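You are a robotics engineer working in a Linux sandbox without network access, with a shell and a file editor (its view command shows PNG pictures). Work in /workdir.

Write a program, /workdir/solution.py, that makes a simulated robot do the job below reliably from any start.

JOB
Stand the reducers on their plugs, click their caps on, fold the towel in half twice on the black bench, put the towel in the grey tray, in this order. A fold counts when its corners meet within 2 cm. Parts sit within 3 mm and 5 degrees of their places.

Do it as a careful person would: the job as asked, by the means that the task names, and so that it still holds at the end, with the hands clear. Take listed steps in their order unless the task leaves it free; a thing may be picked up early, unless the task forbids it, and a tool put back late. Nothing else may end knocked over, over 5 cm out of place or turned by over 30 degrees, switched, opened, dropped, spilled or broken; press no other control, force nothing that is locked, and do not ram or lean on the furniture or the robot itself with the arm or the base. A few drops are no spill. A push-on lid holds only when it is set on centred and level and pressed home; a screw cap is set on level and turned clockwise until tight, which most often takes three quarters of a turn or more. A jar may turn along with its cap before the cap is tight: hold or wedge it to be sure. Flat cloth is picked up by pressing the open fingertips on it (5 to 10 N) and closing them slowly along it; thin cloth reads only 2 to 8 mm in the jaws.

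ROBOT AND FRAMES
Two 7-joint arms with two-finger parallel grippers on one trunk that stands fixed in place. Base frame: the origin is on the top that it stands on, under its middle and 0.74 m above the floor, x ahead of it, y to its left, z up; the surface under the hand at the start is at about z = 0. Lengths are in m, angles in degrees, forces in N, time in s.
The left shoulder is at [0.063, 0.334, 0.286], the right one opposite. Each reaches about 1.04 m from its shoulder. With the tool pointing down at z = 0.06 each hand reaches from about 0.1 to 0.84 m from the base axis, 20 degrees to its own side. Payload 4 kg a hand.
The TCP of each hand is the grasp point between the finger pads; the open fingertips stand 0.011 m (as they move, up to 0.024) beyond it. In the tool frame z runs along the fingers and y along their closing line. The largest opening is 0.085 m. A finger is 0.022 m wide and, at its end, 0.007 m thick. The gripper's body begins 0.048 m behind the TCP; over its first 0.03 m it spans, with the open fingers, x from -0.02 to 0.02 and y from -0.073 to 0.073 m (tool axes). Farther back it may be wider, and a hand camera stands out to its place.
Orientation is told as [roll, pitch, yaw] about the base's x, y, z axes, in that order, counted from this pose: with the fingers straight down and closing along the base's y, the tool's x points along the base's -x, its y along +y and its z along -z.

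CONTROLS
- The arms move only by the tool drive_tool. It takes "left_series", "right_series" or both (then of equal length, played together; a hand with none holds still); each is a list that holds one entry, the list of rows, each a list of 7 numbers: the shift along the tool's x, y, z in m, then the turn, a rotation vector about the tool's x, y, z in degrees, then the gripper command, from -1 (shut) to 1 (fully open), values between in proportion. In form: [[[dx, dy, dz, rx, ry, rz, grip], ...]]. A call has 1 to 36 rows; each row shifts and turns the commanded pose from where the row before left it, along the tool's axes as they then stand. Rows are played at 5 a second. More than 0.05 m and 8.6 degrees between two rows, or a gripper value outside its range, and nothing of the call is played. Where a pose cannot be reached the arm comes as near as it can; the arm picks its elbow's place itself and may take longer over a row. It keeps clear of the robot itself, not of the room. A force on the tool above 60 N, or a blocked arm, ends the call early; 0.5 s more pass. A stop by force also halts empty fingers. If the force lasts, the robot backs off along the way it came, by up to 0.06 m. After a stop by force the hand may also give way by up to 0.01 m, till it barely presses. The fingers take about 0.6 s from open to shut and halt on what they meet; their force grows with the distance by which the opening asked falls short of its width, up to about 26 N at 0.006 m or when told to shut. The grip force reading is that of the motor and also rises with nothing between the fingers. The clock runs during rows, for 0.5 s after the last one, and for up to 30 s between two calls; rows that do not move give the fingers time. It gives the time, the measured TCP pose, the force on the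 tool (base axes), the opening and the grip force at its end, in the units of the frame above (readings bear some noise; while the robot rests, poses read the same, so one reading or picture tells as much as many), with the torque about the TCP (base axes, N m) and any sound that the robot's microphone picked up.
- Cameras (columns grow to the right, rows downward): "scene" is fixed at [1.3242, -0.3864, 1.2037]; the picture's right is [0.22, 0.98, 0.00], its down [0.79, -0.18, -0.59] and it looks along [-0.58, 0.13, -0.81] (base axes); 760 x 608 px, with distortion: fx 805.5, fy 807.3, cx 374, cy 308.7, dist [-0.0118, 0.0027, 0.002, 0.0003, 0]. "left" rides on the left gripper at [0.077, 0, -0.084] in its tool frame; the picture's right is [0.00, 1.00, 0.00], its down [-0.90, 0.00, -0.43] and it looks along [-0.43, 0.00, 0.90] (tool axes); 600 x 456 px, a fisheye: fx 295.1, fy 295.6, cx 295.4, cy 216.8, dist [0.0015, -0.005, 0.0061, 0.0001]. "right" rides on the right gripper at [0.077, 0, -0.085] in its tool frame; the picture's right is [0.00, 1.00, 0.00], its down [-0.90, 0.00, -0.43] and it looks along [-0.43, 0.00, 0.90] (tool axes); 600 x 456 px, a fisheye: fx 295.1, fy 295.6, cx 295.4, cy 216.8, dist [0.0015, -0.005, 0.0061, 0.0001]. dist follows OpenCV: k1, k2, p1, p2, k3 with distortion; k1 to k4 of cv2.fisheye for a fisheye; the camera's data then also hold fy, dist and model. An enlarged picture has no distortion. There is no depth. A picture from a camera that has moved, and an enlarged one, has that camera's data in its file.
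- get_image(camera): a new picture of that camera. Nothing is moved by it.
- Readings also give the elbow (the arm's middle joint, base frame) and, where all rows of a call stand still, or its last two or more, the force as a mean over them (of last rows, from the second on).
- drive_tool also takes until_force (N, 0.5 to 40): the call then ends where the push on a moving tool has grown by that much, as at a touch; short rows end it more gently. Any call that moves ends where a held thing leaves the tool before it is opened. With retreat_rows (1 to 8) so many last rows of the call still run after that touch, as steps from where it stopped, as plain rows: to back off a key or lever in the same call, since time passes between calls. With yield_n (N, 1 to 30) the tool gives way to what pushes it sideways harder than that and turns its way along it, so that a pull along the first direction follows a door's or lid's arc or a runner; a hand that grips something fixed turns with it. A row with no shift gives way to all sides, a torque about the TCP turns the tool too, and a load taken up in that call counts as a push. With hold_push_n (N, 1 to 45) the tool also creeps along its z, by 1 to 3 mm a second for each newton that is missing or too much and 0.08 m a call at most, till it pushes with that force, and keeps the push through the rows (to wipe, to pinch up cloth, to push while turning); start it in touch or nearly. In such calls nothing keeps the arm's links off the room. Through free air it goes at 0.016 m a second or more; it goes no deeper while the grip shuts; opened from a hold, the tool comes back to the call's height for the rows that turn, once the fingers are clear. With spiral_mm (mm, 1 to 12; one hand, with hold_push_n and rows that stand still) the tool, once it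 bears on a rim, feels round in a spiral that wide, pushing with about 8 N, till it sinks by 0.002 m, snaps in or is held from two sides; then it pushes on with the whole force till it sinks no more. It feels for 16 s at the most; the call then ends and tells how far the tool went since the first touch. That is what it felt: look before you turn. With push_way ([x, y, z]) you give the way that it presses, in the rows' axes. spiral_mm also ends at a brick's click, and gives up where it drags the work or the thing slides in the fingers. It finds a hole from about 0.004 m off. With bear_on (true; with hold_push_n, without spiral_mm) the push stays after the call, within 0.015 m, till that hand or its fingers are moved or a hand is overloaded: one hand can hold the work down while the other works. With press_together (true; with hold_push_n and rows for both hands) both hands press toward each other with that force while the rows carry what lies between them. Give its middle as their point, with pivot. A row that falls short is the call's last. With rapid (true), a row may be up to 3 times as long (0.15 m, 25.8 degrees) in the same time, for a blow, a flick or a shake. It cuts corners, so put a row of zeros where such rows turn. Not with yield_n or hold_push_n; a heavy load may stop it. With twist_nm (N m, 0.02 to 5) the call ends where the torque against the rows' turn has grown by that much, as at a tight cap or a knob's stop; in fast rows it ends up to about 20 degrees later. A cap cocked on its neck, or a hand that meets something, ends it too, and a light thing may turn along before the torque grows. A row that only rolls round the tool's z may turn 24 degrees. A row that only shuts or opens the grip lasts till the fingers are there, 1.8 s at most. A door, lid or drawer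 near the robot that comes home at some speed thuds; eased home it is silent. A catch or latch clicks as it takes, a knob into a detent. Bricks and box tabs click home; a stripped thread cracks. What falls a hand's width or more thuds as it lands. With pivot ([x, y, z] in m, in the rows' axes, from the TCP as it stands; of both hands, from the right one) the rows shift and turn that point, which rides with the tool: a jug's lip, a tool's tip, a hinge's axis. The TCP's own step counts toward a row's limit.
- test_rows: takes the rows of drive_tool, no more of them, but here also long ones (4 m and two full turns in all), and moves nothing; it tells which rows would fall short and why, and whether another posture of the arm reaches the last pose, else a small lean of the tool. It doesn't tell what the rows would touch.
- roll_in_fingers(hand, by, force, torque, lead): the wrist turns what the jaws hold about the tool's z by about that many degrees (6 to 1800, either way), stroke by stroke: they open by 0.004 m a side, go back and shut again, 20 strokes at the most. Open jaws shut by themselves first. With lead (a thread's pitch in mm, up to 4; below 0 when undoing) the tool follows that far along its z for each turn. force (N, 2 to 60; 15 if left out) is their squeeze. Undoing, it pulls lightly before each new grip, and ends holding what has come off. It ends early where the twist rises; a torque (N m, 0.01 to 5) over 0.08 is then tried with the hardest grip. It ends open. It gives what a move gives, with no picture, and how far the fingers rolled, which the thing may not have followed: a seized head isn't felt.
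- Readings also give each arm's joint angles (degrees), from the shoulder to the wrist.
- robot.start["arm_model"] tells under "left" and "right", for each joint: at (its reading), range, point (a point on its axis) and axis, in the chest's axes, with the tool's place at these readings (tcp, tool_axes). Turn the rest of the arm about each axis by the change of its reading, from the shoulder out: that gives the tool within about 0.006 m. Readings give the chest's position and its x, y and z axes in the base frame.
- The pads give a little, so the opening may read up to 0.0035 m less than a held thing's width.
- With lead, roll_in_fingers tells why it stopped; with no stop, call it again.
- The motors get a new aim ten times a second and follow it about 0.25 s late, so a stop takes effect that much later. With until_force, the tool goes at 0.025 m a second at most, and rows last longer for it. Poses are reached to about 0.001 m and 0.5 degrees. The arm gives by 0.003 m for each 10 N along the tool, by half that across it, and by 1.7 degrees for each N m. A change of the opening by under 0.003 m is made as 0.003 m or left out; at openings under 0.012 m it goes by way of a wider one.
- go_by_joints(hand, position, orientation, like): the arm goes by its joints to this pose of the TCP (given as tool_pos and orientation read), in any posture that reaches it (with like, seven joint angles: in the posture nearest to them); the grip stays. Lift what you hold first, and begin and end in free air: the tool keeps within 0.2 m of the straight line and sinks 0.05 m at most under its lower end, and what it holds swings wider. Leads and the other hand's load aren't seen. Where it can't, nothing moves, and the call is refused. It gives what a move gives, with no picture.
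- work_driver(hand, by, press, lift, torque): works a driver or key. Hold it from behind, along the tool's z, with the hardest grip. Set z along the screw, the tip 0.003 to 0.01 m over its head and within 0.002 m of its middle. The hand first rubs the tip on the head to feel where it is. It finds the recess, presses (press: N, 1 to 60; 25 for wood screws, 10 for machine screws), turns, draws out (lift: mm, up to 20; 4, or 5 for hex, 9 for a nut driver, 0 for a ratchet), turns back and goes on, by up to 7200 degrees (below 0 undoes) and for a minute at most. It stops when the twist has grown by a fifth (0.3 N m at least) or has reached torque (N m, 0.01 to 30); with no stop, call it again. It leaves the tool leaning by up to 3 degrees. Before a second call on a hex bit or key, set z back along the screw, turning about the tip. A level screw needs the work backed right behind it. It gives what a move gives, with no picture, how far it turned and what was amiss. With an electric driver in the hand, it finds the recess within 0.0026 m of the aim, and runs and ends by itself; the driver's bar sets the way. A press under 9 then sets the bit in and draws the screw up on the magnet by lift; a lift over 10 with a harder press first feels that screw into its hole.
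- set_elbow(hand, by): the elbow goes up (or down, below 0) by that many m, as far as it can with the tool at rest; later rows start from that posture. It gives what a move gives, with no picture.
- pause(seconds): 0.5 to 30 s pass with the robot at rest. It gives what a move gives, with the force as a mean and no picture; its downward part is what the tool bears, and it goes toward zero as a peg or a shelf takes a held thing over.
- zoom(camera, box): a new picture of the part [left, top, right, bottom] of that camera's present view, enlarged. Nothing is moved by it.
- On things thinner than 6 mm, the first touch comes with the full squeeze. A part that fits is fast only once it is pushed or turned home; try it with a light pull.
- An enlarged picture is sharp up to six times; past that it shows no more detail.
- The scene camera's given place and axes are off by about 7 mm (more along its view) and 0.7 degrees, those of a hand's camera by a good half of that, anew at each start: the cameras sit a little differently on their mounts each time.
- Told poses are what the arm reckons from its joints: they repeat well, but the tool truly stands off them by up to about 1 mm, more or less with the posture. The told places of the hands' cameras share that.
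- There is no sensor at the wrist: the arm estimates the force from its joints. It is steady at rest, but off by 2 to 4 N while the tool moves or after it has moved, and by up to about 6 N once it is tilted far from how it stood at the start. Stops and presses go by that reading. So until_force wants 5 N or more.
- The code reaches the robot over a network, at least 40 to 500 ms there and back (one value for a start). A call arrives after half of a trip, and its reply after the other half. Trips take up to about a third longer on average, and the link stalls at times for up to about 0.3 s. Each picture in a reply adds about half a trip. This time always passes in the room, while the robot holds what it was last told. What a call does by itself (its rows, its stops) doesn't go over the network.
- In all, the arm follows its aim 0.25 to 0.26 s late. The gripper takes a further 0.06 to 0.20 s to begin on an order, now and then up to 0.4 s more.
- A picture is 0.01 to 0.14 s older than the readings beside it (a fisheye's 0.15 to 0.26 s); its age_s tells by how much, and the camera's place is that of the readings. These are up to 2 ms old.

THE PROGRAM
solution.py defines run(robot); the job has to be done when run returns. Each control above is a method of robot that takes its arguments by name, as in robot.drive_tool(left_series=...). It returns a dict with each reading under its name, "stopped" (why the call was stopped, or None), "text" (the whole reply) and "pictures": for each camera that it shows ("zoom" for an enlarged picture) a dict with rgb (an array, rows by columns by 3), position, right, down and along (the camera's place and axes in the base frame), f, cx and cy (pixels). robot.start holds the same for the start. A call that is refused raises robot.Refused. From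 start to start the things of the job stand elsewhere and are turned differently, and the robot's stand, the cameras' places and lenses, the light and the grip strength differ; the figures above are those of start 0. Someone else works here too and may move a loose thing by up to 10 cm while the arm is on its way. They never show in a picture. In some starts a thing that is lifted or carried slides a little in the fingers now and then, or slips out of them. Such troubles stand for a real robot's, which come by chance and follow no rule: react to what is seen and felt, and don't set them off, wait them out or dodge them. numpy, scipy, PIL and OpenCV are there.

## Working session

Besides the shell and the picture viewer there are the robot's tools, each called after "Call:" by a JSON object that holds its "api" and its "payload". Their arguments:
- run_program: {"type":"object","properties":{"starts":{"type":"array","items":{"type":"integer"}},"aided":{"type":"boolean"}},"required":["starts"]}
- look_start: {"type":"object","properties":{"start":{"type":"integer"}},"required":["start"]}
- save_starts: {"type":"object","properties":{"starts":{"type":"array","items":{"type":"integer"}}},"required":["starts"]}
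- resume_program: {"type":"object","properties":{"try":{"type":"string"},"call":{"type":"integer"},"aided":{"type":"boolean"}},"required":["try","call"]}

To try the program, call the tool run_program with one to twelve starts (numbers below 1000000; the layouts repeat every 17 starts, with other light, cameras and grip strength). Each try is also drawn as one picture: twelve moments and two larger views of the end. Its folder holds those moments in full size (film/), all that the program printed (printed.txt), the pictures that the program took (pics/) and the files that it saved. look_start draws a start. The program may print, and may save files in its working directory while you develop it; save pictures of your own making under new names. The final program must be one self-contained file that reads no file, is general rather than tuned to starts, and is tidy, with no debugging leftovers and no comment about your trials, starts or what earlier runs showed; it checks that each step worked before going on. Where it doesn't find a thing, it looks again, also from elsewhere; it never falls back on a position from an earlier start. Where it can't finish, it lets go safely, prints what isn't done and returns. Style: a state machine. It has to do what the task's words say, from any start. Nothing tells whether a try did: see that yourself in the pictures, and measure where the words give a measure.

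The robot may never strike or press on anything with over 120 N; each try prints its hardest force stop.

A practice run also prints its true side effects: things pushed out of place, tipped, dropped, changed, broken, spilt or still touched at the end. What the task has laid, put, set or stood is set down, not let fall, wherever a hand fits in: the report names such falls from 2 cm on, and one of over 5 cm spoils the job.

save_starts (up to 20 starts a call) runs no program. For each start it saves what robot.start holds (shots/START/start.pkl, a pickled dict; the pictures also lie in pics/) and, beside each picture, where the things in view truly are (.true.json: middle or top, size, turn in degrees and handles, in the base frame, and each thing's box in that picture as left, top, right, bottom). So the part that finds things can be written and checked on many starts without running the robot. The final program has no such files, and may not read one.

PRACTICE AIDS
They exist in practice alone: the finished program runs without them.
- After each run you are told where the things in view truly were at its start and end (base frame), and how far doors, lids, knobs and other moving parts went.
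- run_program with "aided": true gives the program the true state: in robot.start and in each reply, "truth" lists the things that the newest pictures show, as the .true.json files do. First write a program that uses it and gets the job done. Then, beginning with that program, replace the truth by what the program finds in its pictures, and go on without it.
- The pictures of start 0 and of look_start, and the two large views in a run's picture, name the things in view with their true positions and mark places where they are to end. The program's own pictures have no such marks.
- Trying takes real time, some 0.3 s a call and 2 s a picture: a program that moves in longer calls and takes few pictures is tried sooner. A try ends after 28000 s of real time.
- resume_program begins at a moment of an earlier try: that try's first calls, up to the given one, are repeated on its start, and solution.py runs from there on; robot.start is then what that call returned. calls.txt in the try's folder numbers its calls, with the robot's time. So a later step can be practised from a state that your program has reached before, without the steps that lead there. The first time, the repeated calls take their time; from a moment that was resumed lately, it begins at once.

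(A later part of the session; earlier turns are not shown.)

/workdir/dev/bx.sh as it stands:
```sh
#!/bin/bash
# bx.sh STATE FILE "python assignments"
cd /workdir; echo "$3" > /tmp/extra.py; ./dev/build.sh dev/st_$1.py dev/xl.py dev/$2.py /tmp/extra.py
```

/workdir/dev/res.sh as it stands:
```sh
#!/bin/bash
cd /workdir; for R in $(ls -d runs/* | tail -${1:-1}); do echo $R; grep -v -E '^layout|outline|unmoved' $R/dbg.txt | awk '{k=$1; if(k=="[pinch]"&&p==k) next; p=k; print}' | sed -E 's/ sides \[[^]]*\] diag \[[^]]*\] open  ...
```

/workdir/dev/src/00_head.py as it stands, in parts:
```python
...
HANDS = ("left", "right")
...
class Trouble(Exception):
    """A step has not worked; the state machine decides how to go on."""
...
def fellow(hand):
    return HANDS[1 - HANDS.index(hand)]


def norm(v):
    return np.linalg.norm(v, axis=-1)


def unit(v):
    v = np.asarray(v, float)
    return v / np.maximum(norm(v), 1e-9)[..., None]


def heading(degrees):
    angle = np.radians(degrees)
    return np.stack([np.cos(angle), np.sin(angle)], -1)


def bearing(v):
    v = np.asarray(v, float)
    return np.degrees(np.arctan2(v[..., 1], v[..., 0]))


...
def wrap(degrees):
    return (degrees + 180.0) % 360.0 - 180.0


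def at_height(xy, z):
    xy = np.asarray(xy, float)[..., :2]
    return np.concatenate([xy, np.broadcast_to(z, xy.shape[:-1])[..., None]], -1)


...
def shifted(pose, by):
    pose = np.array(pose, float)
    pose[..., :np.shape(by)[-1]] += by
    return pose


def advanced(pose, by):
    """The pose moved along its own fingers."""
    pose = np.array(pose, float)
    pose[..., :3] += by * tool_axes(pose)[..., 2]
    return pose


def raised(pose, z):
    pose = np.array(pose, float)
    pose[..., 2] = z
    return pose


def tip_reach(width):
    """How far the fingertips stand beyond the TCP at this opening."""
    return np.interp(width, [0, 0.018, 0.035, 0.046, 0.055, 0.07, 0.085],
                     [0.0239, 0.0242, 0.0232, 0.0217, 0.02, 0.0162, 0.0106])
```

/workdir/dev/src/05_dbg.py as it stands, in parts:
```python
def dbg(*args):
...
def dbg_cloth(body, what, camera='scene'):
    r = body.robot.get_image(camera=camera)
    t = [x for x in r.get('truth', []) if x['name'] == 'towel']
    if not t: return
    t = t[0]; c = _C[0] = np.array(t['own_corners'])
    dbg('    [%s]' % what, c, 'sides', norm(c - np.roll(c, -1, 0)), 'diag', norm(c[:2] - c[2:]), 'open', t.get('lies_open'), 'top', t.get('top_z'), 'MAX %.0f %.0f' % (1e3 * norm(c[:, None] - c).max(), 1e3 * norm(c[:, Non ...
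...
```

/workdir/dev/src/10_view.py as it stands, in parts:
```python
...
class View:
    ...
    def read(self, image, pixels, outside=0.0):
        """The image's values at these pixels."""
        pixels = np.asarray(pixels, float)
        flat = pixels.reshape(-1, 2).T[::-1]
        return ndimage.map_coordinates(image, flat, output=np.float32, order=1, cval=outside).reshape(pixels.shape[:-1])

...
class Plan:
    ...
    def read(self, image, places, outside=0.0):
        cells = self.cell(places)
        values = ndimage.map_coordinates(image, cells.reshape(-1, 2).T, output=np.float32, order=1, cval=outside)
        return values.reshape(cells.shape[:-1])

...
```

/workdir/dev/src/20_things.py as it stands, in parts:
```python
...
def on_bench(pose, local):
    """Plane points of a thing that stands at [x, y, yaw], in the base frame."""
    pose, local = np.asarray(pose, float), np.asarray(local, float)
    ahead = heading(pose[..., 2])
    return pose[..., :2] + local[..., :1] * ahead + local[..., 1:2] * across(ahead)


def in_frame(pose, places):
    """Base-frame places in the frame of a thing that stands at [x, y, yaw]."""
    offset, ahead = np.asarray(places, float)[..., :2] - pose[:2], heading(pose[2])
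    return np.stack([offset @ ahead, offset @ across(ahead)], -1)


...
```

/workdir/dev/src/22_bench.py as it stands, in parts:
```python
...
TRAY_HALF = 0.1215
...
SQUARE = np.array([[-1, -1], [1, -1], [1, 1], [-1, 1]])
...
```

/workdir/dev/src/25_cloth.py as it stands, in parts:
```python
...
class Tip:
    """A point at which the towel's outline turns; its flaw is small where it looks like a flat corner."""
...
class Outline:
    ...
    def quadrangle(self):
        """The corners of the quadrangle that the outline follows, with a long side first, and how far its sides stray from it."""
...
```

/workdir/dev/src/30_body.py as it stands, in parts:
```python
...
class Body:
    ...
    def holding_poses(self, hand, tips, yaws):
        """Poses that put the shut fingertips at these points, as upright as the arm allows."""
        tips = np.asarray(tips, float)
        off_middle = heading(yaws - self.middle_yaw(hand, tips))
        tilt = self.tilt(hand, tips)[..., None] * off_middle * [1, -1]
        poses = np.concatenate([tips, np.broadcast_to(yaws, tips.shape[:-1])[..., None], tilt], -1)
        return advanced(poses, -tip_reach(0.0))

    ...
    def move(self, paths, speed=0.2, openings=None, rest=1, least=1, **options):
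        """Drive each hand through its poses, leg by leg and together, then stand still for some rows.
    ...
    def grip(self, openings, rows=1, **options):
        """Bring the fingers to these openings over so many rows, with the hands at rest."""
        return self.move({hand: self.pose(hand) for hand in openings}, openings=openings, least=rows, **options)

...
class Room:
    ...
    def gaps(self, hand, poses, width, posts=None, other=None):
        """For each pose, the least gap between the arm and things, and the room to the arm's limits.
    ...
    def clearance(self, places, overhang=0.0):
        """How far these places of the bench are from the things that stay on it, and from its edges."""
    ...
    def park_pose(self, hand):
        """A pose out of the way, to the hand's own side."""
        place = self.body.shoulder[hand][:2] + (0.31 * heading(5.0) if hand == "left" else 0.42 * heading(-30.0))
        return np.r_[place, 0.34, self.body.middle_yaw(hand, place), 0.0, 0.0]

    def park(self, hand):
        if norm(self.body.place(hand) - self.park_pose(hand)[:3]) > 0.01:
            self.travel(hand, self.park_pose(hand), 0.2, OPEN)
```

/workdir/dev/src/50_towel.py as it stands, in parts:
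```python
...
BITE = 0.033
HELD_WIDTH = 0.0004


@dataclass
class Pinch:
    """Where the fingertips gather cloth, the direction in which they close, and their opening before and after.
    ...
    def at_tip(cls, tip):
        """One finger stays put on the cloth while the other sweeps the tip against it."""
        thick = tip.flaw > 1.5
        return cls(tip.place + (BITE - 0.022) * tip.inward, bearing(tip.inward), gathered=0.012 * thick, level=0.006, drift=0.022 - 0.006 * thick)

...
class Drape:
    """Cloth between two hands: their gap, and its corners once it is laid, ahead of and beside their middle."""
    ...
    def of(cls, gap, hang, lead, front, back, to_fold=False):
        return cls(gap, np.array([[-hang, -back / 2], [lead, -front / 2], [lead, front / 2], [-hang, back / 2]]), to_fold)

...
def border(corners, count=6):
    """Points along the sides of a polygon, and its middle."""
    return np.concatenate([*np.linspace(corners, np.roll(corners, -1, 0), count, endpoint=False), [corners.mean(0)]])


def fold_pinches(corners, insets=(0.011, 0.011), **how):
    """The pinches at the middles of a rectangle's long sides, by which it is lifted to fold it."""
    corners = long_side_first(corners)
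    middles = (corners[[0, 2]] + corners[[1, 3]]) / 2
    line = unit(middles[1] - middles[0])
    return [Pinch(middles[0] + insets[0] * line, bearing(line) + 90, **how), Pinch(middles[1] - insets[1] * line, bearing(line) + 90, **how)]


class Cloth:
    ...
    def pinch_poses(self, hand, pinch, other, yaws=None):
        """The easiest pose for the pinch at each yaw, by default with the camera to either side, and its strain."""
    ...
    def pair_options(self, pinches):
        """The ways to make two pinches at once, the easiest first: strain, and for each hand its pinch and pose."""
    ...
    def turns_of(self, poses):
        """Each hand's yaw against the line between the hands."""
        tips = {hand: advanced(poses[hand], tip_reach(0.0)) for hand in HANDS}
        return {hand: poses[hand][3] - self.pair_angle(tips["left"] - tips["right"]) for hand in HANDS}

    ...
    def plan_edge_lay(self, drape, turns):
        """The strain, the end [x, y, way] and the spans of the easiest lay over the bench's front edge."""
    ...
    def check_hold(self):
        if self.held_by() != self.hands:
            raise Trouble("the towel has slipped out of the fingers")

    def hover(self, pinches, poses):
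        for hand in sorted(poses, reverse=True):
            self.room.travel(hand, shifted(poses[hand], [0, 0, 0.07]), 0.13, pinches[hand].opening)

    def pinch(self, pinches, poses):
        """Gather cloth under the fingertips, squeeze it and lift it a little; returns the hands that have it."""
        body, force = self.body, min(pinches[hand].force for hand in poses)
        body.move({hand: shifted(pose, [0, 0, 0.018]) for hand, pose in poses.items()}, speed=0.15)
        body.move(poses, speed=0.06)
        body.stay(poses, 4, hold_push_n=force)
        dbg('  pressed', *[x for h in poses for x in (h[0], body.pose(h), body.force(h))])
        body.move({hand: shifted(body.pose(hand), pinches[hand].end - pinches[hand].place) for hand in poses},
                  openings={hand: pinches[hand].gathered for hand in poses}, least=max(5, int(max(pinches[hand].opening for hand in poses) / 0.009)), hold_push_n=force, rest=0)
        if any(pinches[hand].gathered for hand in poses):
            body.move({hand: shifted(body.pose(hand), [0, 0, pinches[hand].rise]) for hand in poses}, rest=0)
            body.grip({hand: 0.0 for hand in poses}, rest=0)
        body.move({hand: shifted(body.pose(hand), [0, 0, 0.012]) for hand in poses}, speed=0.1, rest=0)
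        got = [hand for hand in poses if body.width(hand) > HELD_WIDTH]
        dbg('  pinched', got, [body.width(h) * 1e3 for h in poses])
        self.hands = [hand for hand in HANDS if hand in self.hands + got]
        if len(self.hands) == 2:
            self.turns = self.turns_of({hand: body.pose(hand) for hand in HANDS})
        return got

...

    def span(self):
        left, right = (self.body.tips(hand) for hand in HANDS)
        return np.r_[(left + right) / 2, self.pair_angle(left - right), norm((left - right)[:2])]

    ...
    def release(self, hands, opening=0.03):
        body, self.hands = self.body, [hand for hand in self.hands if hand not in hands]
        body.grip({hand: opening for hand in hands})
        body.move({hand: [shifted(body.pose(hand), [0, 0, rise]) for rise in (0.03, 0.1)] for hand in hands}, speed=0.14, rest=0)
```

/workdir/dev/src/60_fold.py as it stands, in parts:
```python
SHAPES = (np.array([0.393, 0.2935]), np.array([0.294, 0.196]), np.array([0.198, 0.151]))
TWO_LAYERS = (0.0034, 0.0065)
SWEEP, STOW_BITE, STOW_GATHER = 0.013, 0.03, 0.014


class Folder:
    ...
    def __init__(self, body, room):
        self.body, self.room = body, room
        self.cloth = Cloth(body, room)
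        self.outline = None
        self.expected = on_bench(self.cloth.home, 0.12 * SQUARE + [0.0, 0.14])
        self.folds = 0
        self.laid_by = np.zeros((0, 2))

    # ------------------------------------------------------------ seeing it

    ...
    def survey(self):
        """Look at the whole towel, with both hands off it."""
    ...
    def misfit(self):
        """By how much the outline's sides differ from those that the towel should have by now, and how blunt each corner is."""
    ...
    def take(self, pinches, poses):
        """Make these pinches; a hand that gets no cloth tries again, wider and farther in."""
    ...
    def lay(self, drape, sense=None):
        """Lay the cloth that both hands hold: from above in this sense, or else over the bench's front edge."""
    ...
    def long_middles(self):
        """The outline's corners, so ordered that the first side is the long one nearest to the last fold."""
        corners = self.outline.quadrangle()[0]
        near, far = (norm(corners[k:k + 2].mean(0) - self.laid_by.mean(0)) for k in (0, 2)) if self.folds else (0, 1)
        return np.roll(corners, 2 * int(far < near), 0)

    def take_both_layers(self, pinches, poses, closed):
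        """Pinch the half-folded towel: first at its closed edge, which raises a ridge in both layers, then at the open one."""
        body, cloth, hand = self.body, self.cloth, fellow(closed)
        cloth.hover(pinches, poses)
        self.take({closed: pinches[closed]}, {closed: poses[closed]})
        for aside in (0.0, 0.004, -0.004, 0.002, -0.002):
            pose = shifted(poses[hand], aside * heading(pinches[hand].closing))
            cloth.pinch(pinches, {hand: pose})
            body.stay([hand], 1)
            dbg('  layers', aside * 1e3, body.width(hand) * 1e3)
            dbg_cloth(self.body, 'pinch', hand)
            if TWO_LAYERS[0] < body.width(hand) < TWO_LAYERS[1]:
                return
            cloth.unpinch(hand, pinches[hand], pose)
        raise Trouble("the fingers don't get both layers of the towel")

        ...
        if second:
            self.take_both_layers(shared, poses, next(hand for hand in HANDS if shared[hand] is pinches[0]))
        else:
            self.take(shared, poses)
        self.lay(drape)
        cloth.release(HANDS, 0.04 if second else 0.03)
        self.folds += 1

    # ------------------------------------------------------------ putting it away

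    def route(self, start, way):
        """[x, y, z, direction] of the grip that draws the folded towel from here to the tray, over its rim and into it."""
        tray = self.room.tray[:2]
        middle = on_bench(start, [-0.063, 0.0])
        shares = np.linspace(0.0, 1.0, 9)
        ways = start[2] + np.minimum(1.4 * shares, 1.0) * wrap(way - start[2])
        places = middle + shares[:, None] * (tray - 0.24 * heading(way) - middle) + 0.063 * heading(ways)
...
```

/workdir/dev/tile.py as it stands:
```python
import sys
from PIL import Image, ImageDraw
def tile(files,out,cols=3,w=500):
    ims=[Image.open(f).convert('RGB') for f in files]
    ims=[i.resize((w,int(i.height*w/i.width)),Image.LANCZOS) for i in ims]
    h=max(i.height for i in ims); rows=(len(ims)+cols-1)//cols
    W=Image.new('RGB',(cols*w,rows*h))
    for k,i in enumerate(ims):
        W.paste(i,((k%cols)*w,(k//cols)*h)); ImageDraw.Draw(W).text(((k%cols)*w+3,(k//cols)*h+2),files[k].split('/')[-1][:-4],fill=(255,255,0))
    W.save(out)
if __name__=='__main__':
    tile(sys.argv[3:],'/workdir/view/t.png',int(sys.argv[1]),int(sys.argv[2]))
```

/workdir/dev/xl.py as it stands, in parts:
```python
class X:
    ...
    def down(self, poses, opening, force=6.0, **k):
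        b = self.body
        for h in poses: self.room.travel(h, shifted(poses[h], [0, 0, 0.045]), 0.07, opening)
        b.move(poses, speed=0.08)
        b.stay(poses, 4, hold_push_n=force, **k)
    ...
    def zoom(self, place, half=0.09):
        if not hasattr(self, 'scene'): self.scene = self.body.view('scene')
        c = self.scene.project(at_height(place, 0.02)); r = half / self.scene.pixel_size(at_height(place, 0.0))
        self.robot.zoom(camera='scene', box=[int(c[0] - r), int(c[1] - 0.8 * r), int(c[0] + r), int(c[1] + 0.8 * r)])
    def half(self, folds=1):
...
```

View /workdir/runs/091_start113/pics/562_zoom.png

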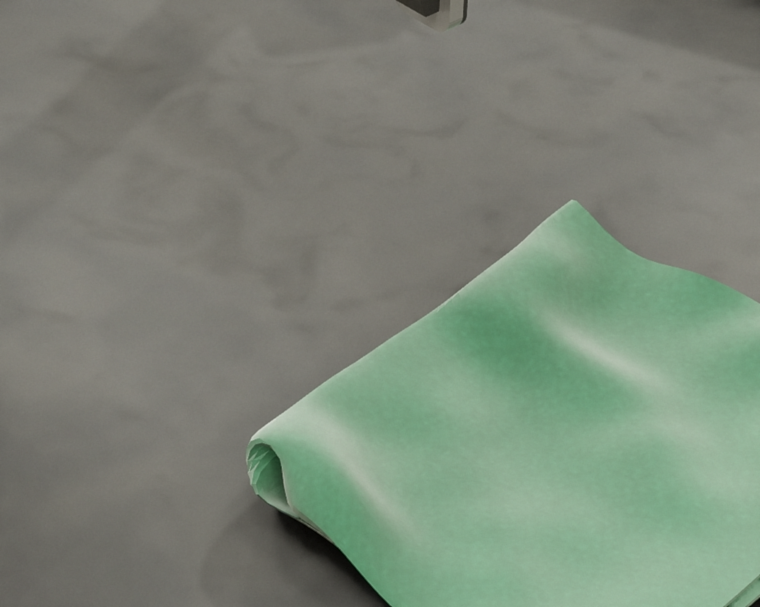

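```bash
cd /workdir; python3 - <<'E'
s=open('dev/src/60_fold.py').read()
i=s.index("    def take_both_layers"); j=s.index("    # ------------------------------------------------------------ putting it away")
s=s[:i]+'''    def take_ridge(self, pinches, poses, closed):
        """Take the half-folded towel by both layers.

        One hand pinches the closed edge and raises a ridge there; the other nips that ridge
        step by step, which leads it on through both layers to the open edge.
        """
        body, cloth, hand = self.body, self.cloth, fellow(closed)
        start, end = pinches[closed].place, pinches[hand].place
        outward = unit(end - start)
        cloth.hover(pinches, poses)
        self.take({closed: pinches[closed]}, {closed: poses[closed]})
        low = body.pose(closed)
        for draw in (0.004, 0.016, 0.028):
            drawn = shifted(low, -draw * outward)
            body.move({closed: [shifted(body.pose(closed), [0, 0, 0.03]), shifted(drawn, [0, 0, 0.03]), shifted(drawn, [0, 0, 0.002])]}, speed=0.06, rest=0)
            cloth.check_hold()
            for reach in (0.07, 0.12, norm(end - start)):
                if cloth.nip(hand, start + (reach - draw) * outward, poses[hand][3]) < TWO_LAYERS:
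                    break
            else:
                body.move({hand: raised(body.pose(hand), body.pose(closed)[2])}, rest=0)
                cloth.note_grip([hand])
                return
            body.grip({hand: NIP_OPENING}, rest=0)
            body.move({hand: shifted(poses[hand], [0, 0, 0.07])}, speed=0.1, rest=0)
        raise Trouble("the fingers don't get both layers of the towel")

    def fold(self):
        """Lift the towel by the middles of its long sides, so that its halves hang together, and lay it down."""
        cloth, second = self.cloth, self.folds == 1
        corners = self.long_middles()
        pinches = fold_pinches(corners, (0.007, 0.02), opening=0.053, gathered=0.01, rise=0.0015) if second else fold_pinches(corners)
        length, width = SHAPES[self.folds]
        lead = 0.022 if second else 0.018
        drape = Drape.of(norm(pinches[0].place - pinches[1].place) + (-0.002 if second else 0.002), length / 2 - lead, lead, width, width, to_fold=not second)
        plans = []
        for strain, shared, poses in cloth.pair_options(pinches)[:3]:
            if not plans or strain < min(plan[0] for plan in plans):
                plans.append((strain + cloth.plan_edge_lay(drape, cloth.turns_of(poses))[0], shared, poses))
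        cost, shared, poses = min(plans, key=lambda plan: plan[0])
        dbg('  fold', [p[0] for p in plans], poses['left'], poses['right'])
        closed = next(hand for hand in HANDS if shared[hand] is pinches[0])
        if second:
            self.take_ridge(shared, poses, closed)
        else:
            self.take(shared, poses)
        self.lay(drape)
        self.heartward = unit(self.laid_by[HANDS.index(closed)] - self.expected.mean(0))
        cloth.release(HANDS, 0.04 if second else 0.03)
        self.folds += 1

    # ------------------------------------------------------------ putting it away

    def route(self, start, way):
        """[x, y, z, direction] of the grip that swings the folded towel round, draws it over the tray's rim and lays it inside."""
        tray = self.room.tray
        pivot, goal = on_bench(start, [-TRAIL, 0.0]), tray[:2] - 0.04 * heading(way)
        course = start[2] + wrap(bearing(goal - pivot) - start[2])
        swing = np.c_[np.tile(pivot, (7, 1)), np.linspace(start[2], course, 7)]
        left = np.linspace(norm(goal - pivot), 0.0, 13)[1:]
        run = np.c_[goal - left[:, None] * heading(course), course + np.interp(left, [0.02, 0.16], [wrap(way - course), 0.0])]
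        bodies = np.r_[swing, run]
        places = on_bench(bodies, [TRAIL, 0.0])
        heights = np.interp(np.abs(in_frame(tray, places)).max(1) - TRAY_HALF, [0.03, 0.09], [0.05, 0.015])
        heights[-len(left):] = np.minimum(heights[-len(left):], np.interp(left, [0.0, 0.03, 0.08], [0.016, 0.036, 0.05]))
        return np.c_[places, heights, bodies[:, 2]]

    def stow(self):
        """Take the folded towel by the corner at which both folds meet, and draw it into the tray."""
        body, room, cloth = self.body, self.room, self.cloth
        corners = self.outline.quadrangle()[0]
        heart = ((corners - corners.mean(0)) @ self.heartward).argmax()
        inward = unit(corners[heart - 2] - corners[heart])
        pinch = Pinch.at_tip(Tip(self.outline.points[norm(self.outline.points - corners[heart]).argmin()] + STOW_BITE * inward, inward, 2.0))
        start = np.r_[pinch.end, bearing(-inward)]
        rim = in_frame(start, border(corners))
        plans = []
        for hand in HANDS:
            away = room.park_pose(fellow(hand))
            for (pose, strain), way in itertools.product(cloth.pinch_poses(hand, pinch, away), room.tray[2] + np.arange(45, 360, 90)):
                route = self.route(start, way)
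                turned = abs(route[-1, 3] - route[6, 3])
                clear = room.clearance(on_bench(route[:7, None, [0, 1, 3]], rim), 0.03).min()
                route[:, 3] += pose[3] - start[2]
                poses = body.holding_poses(hand, route[:, :3], route[:, 3])
                cost = strain + room.strain(hand, poses, 0.04, other=away).max() + norm(poses[:, 4:]).max() / 4 + 600 * max(0.01 - clear, 0)
                plans.append((cost + (turned / 20) ** 2, hand, pose, route))
        cost, hand, pose, route = min(plans, key=lambda plan: plan[0])
        dbg('  stow', sorted(p[0] for p in plans)[:3], hand, pose, route[6], route[-1])
        room.park(fellow(hand))
        self.take({hand: pinch}, {hand: pose})
        cloth.draw(hand, route[:7, :3], route[:7, 3], speed=0.08)
        dbg_cloth(body, 'lined')
        cloth.draw(hand, route[7:, :3], route[7:, 3], speed=0.08)
        dbg_cloth(body, 'in')
        cloth.under_way = False
        cloth.release([hand], 0.04)
        self.expected = on_bench(room.tray, TRAY_HALF * SQUARE)
        self.heartward = heading(route[-1, 3] + start[2] - pose[3])
'''
s=s.replace('''TWO_LAYERS = (0.0034, 0.0065)
SWEEP, STOW_BITE, STOW_GATHER = 0.013, 0.03, 0.014
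''','''TWO_LAYERS = 0.0031
TRAIL = 0.135
STOW_BITE = 0.003
''').replace("        self.laid_by = np.zeros((0, 2))\n","        self.laid_by = np.zeros((0, 2))\n        self.heartward = None\n")
open('dev/src/60_fold.py','w').write(s)
s=open('dev/src/50_towel.py').read()
i=s.index("        self.hands = [hand for hand in HANDS if hand in self.hands + got]"); j=s.index("    def span(self):")
s=s[:i]+'''        self.note_grip(got)
        return got

    def note_grip(self, hands):
        self.hands = [hand for hand in HANDS if hand in self.hands + hands]
        if len(self.hands) == 2:
            self.turns = self.turns_of({hand: self.body.pose(hand) for hand in HANDS})

    def nip(self, hand, place, yaw):
        """Shut the fingers on a ridge of cloth, just over the bench and leaning clear of the other hand; returns their width."""
        body, leans = self.body, np.arange(-34.0, 35.0, 2.0)
        tips = np.c_[at_height(np.tile(place, (len(leans), 1)), 0.004 + 0.011 * np.sin(np.radians(np.abs(leans)))), np.full(len(leans), yaw), leans, 0 * leans]
        gap, slack = self.room.gaps(hand, advanced(tips, -tip_reach(0.0)), NIP_OPENING)
        tips = tips[np.argmin(np.abs(leans) + 4000 * np.maximum(0.002 - np.minimum(gap, slack), 0.0))]
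        pose, now = advanced(tips, -tip_reach(NIP_OPENING)), body.pose(hand)
        if body.opening[hand] < 0.02:
            body.grip({hand: NIP_OPENING}, rest=0)
            path = [shifted(now, [0, 0, 0.008]), shifted(pose, [0, 0, 0.008]), pose]
        else:
            path = [shifted(pose, [*(0.4 * (now - pose)[:2]), 0.055]), shifted(pose, [0, 0, 0.04]), pose]
        body.move({hand: path}, openings={hand: NIP_OPENING}, speed=0.1, rest=0)
        body.move({hand: advanced(tips, -tip_reach(0.0))}, openings={hand: 0.0}, least=5)
        dbg('  nipped', body.pose(hand), body.width(hand) * 1e3, body.reading['stopped'])
        dbg_cloth(body, 'nip')
        return body.width(hand)

'''+s[j:]
s=s.replace("HELD_WIDTH = 0.0004\n","HELD_WIDTH = 0.0004\nNIP_OPENING = 0.034\n")
open('dev/src/50_towel.py','w').write(s)
E
cat > dev/x23.py <<'E'
def run(robot):
    x = X(robot); f, cloth, body = x.f, x.cloth, x.body
    x.half(); f.fold(); f.survey(); f.misfit()
    q = f.outline.quadrangle()[0]; c = q[((q - q.mean(0)) @ f.heartward).argmax()]
    old = cloth.pinch
    def pinch(pinches, poses):
        hand = next(iter(poses))
        robot.zoom(camera=hand, box=[175, 130, 415, 330])
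        got = old(pinches, poses)
        robot.zoom(camera=hand, box=[175, 130, 415, 330]); x.zoom(c, 0.14)
        return got
    cloth.pinch = pinch
    f.stow(); f.survey(); f.misfit(); x.zoom(x.corners().mean(0), 0.06); x.zoom(x.room.tray[:2], 0.2)
E
./dev/bx.sh 082_start113 x23 ""; grep -n "def on_bench" -A12 dev/src/20_things.py; cat dev/lib.py | head -50
```

```text
51:def on_bench(pose, local):
52-    """Plane points of a thing that stands at [x, y, yaw], in the base frame."""
53-    pose, local = np.asarray(pose, float), np.asarray(local, float)
54-    ahead = heading(pose[..., 2])
55-    return pose[..., :2] + local[..., :1] * ahead + local[..., 1:2] * across(ahead)
56-
57-
58-def in_frame(pose, places):
59-    """Base-frame places in the frame of a thing that stands at [x, y, yaw]."""
60-    offset, ahead = np.asarray(places, float)[..., :2] - pose[:2], heading(pose[2])
61-    return np.stack([offset @ ahead, offset @ across(ahead)], -1)
62-
63-
import glob,os,pickle,json,time,sys
from PIL import Image
for _f in sorted(glob.glob('/workdir/dev/src/*.py')): exec(compile(open(_f).read(),_f,'exec'))
def start(n): return pickle.load(open(f'/workdir/shots/{n}/start.pkl','rb'))
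def truth(n):
    T=[]
    for c in ('scene','right','left'):
        for t in json.load(open(f'/workdir/shots/{n}/pics/000_{c}.true.json'))['things']:
            if not any(u['name']==t['name'] and u.get('centre')==t.get('centre') for u in T): T.append(t)
    return T
def sview(s,c):
    tool=None if c=='scene' else (np.array(s[c+'_tool_pos']),Rotation.from_euler('xyz',s[c+'_orientation'],degrees=True).as_matrix()@TOOL_DOWN,s[c+'_width'])
    return View(s['pictures'][c],c,tool)
def loadpic(path):
    d = json.load(open(path[:-4] + '.json')); d['rgb'] = np.array(Image.open(path).convert('RGB')); return d
CAMAX=np.array([[0,1,0],[-.903,0,-.43],[-.43,0,.903]])
def fview(path,width=0.085,mount=None):
    p=loadpic(path); c=path[:-4].split('_')[-1]; tool=None
    if c in HANDS:
        M=np.array([p['right'],p['down'],p['along']]); R=M.T@CAMAX; tool=(np.array(p['position'])-R@[.077,0,-.0845],R,width)
    v=View(p,c,tool)
    return v.mount(mount) if mount is not None else v
def sheet(ims,cols,out='/workdir/view/t.png',scale=1):
    ims=[np.dstack([i]*3) if i.ndim==2 else i for i in ims]
    h=max(i.shape[0] for i in ims); w=max(i.shape[1] for i in ims); rows=(len(ims)+cols-1)//cols
    W=np.zeros((rows*h,cols*w,3),np.uint8)
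    for k,i in enumerate(ims): W[k//cols*h:k//cols*h+i.shape[0],k%cols*w:k%cols*w+i.shape[1]]=np.clip(i,0,255)
    if scale!=1: W=cv2.resize(W,None,fx=scale,fy=scale,interpolation=cv2.INTER_AREA)
    Image.fromarray(W).save(out)
```

```bash
cd /workdir; ls; ls src dev; wc -l src/*.py; tail -40 solution.py
```

```text
dev
pics
runs
shots
solution.py
start0
view
dev:
base.py
build.sh
bx.sh
cam0.py
crop.py
e1.py
e10.py
e11.py
e12.py
e13.py
e14.py
e15.py
e16.py
e17.py
e18.py
e19.py
e2.py
e20.py
e21.py
e22.py
e23.py
e24.py
e25.py
e26.py
e3.py
e4.py
e5.py
e6.py
e7.py
e8.py
e9.py
exp_fit.py
geo_fit.py
h0.py
h1.py
hx.py
last.sh
lib.py
mk.py
res.sh
show.py
src
src_bak1
st_082_start102.py
st_082_start108.py
st_082_start112.py
st_082_start113.py
summ.py
t_draw.py
t_find.py
t_gap.py
t_green.py
t_lay.py
t_map.py
t_out.py
t_stow.py
t_tray.py
tc.py
tile.py
x.pkl
x1.py
x10.py
x11.py
x12.py
x13.py
x14.py
x15.py
x16.py
x17.py
x18.py
x19.py
x2.py
x20.py
x21.py
x22.py
x23.py
x3.py
x4.py
x5.py
x6.py
x7.py
x7lib.py
x8.py
x9.py
xl.py
        b.stay(poses, 4, hold_push_n=force, **k)
    def up(self, hands, by=0.05):
        self.body.move({h: shifted(self.body.pose(h), [0, 0, by]) for h in hands}, speed=0.1)
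    def slide(self, moves, force, speed=0.04):
        self.body.move({h: shifted(self.body.pose(h), v) for h, v in moves.items()}, speed=speed, hold_push_n=force, rest=0)
    def tip_pinch(self, h, place, inward, outer, opening, keep, gathered=0.0, rise=0.0, force=6.0):
        b = self.body
        P = {h: self.pose(h, place[:2] + (outer + opening / 2) * inward, bearing(inward), opening)}
        self.down(P, opening, force)
        b.move({h: shifted(b.pose(h), keep * (opening - gathered) / 2 * inward)}, openings={h: gathered}, least=5, hold_push_n=force, rest=0)
        if gathered:
            b.move({h: shifted(b.pose(h), [0, 0, rise])}, rest=0)
            b.grip({h: 0.0}, rest=0)
        self.up([h], 0.05)
    def zoom(self, place, half=0.09):
        if not hasattr(self, 'scene'): self.scene = self.body.view('scene')
        c = self.scene.project(at_height(place, 0.02)); r = half / self.scene.pixel_size(at_height(place, 0.0))
        self.robot.zoom(camera='scene', box=[int(c[0] - r), int(c[1] - 0.8 * r), int(c[0] + r), int(c[1] + 0.8 * r)])
    def half(self, folds=1):
        f = self.f; f.folds = folds
        f.outline = Outline.find(self.body.view('right'), 0.002 + 0.0015 * folds)
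        c = self.corners()[:, :2]; q = f.outline.quadrangle()[0]
        mids = np.array([q[:2].mean(0), q[2:].mean(0)])
        f.laid_by = mids[[norm(mids - c.mean(0)).argmax()]]
        f.misfit(); dbg_cloth(self.body, 'start')
        return f.long_middles()
def run(robot):
    x = X(robot); f, cloth, body = x.f, x.cloth, x.body
    x.half(); f.fold(); f.survey(); f.misfit()
    q = f.outline.quadrangle()[0]; c = q[((q - q.mean(0)) @ f.heartward).argmax()]
    old = cloth.pinch
    def pinch(pinches, poses):
        hand = next(iter(poses))
        robot.zoom(camera=hand, box=[175, 130, 415, 330])
        got = old(pinches, poses)
        robot.zoom(camera=hand, box=[175, 130, 415, 330]); x.zoom(c, 0.14)
        return got
    cloth.pinch = pinch
    f.stow(); f.survey(); f.misfit(); x.zoom(x.corners().mean(0), 0.06); x.zoom(x.room.tray[:2], 0.2)
ls: cannot access 'src': No such file or directory
wc: 'src/*.py': No such file or directory
```

Call:
{"api": "resume_program", "payload": {"try": "082_start113", "call": 463, "aided": true}}

```text
start 113: the program ran to its end; ended at 834 s after 65 calls; force stops 0; side effects: none; picture: runs/092_start113/film.png
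truly, at the start (base frame, m): large reducer middle [0.718, -0.266, 0.023], turned -178.0 degrees; large reducer middle [0.658, -0.332, 0.023], turned 124.0 degrees; large reducer middle [0.396, -0.272, 0.023], turned 32.0 degrees; small reducer middle [0.737, -0.41, 0.02], turned -36.0 degrees; small reducer middle [0.765, -0.474, 0.02], turned -149.0 degrees; small reducer middle [0.603, -0.24, 0.02], turned 108.0 degrees; red dust cap middle [0.475, -0.116, 0.006], turned -170.0 degrees; red dust cap middle [0.558, -0.182, 0.006], turned -144.0 degrees; red dust cap middle [0.467, -0.222, 0.006], turned 101.0 degrees; yellow dust cap middle [0.665, -0.175, 0.006], turned 113.0 degrees; yellow dust cap middle [0.471, -0.02, 0.006], turned -111.0 degrees; yellow dust cap middle [0.571, -0.087, 0.006], turned 61.0 degrees; towel middle [0.303, -0.138, 0.022], its own corners [[0.373, -0.204, 0.001], [0.292, -0.221, 0.001], [0.263, -0.143, 0.025], [0.309, -0.012, 0.001]], 26% lying open; black bench top [0.305, -0.26, 0.0], turned 135.0 degrees; towel tray top [0.151, 0.117, 0.004], turned 134.0 degrees; fittings leaflet middle [0.408, -0.551, 0.133], turned 130.0 degrees
truly, at the end (base frame, m): large reducer middle [0.558, -0.468, 0.035], turned -177.0 degrees; large reducer middle [0.505, -0.415, 0.035], turned 113.0 degrees; large reducer middle [0.611, -0.521, 0.035], turned 25.0 degrees; small reducer middle [0.609, -0.417, 0.032], turned 7.0 degrees; small reducer middle [0.662, -0.469, 0.032], turned -136.0 degrees; small reducer middle [0.556, -0.364, 0.032], turned 148.0 degrees; red dust cap middle [0.611, -0.521, 0.054], turned -172.0 degrees; red dust cap middle [0.558, -0.468, 0.054], turned -168.0 degrees; red dust cap middle [0.505, -0.415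, 0.054], turned 97.0 degrees; yellow dust cap middle [0.556, -0.364, 0.049], turned 110.0 degrees; yellow dust cap middle [0.662, -0.469, 0.049], turned -115.0 degrees; yellow dust cap middle [0.609, -0.417, 0.049], turned 57.0 degrees; towel middle [0.173, 0.13, 0.01], its own corners [[0.217, 0.022, 0.005], [0.209, 0.03, 0.018], [0.206, 0.021, 0.014], [0.21, 0.022, 0.013]], 26% lying open; black bench top [0.305, -0.26, 0.0], turned 135.0 degrees; towel tray top [0.151, 0.117, 0.004], turned 134.0 degrees; grey tray middle [0.151, 0.117, 0.013], turned 134.0 degrees
```

```bash
cd /workdir; ./dev/res.sh 1; python3 dev/tile.py 5 300 runs/092_start113/pics/*zoom.png; wc -l dev/src/*.py
```

```text
runs/092_start113
  shape 1 sides [1.4 4.1 8.3 3.4] skew 670 stray 1.9 blunt [3.2 -2.0 7.2 6.1] [[231 -144] [500 -267] [587 -087] [311 039]]
    [start] [[313 030 016] [577 -088 008] [584 -093 001] [316 030 001]] top 016 MAX 298 298
  fold [17.6] [441 -042 022 245.3 000 000] [368 -199 022 65.3 000 000]
  pressed r [369 -199 022 65.1 -200 100] [800 -800 6.3]
  pinched [right] [2.9]
    [pinch] [[309 012 017] [569 -105 008] [575 -111 001] [312 015 001]] top 033 MAX 293 293
  nipped [401 -128 031 245.4 -31.9 179] 6.5 None
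    [nip] [[308 000 017] [553 -113 009] [560 -119 001] [310 005 001]] top 035 MAX 279 279
  nipped [419 -090 030 245.2 -10.0 -099] 7.2 None
    [nip] [[319 004 016] [549 -099 010] [556 -105 001] [319 008 001]] top 035 MAX 263 263
  nipped [440 -047 031 245.3 -100 -100] 7.9 None
    [nip] [[324 008 016] [549 -090 007] [556 -095 001] [323 011 001]] top 035 MAX 256 256
  lay 7.7 [435 -146 209.2] 171
  via [403 -124 127 65.3 171] [0]
  carried [670 -014 154 119.3 172] miss [-331 617 -877 179 1.6] [4.9 2.3] None
    [hang] [[607 051 026] [643 073 038] [629 065 019] [622 063 023]] top 173 MAX 44 42
  carried [436 -146 011 118.6 166] miss [612 -234 3.0 -532 -4.4] [5.9 2.0] None
    [laid] [[491 -003 001] [487 -006 011] [496 001 011] [495 -003 008]] top 033 MAX 12 11
    [survey] [[486 -003 001] [483 -005 013] [491 002 011] [490 -002 008]] top 029 MAX 13 11
  shape 2 sides [-10.2 7.9 3.0 1.5] skew 2.4 stray 5.8 blunt [-3.3 10.9 6.0 4.0] [[365 -076] [456 -240] [598 -167] [494 005]]
  stow [18.5 19.2 67.8] right [459 -215 028 351.2 000 000] [358 -012 015 246.6] [154 212 016 179.2]
  pressed r [460 -215 028 351.0 -400 -200] [600 -400 5.8]
  pinched [right] [3.6]
    [pinch] [[483 -007 001] [481 -011 012] [489 -004 011] [487 -007 009]] top 040 MAX 12 11
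  drawn [358 -012 039 246.5 -400 300] miss [-644 004 301] 2.9 None
    [lined] [[541 -068 001] [536 -066 013] [542 -075 011] [540 -073 008]] top 039 MAX 13 11
  drawn [154 212 041 179.3 100 000] miss [-002 -392 700] 3.2 None
    [in] [[216 024 005] [207 032 018] [204 023 014] [209 024 014]] top 039 MAX 18 12
    [survey] [[217 022 005] [209 030 018] [206 021 014] [210 022 013]] top 034 MAX 17 11
  shape 2 sides [-8.4 -8.7 15.6 5.0] skew 10.8 stray 4.2 blunt [3.3 17.7 7.7 9.8] [[294 146] [130 241] [038 132] [215 012]]
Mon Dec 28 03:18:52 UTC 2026
   117 dev/src/00_head.py
    35 dev/src/05_dbg.py
   218 dev/src/10_view.py
   266 dev/src/20_things.py
    54 dev/src/22_bench.py
    93 dev/src/25_cloth.py
   352 dev/src/30_body.py
   300 dev/src/40_fit.py
   349 dev/src/50_towel.py
   353 dev/src/60_fold.py
   218 dev/src/80_job.py
  2355 total
```

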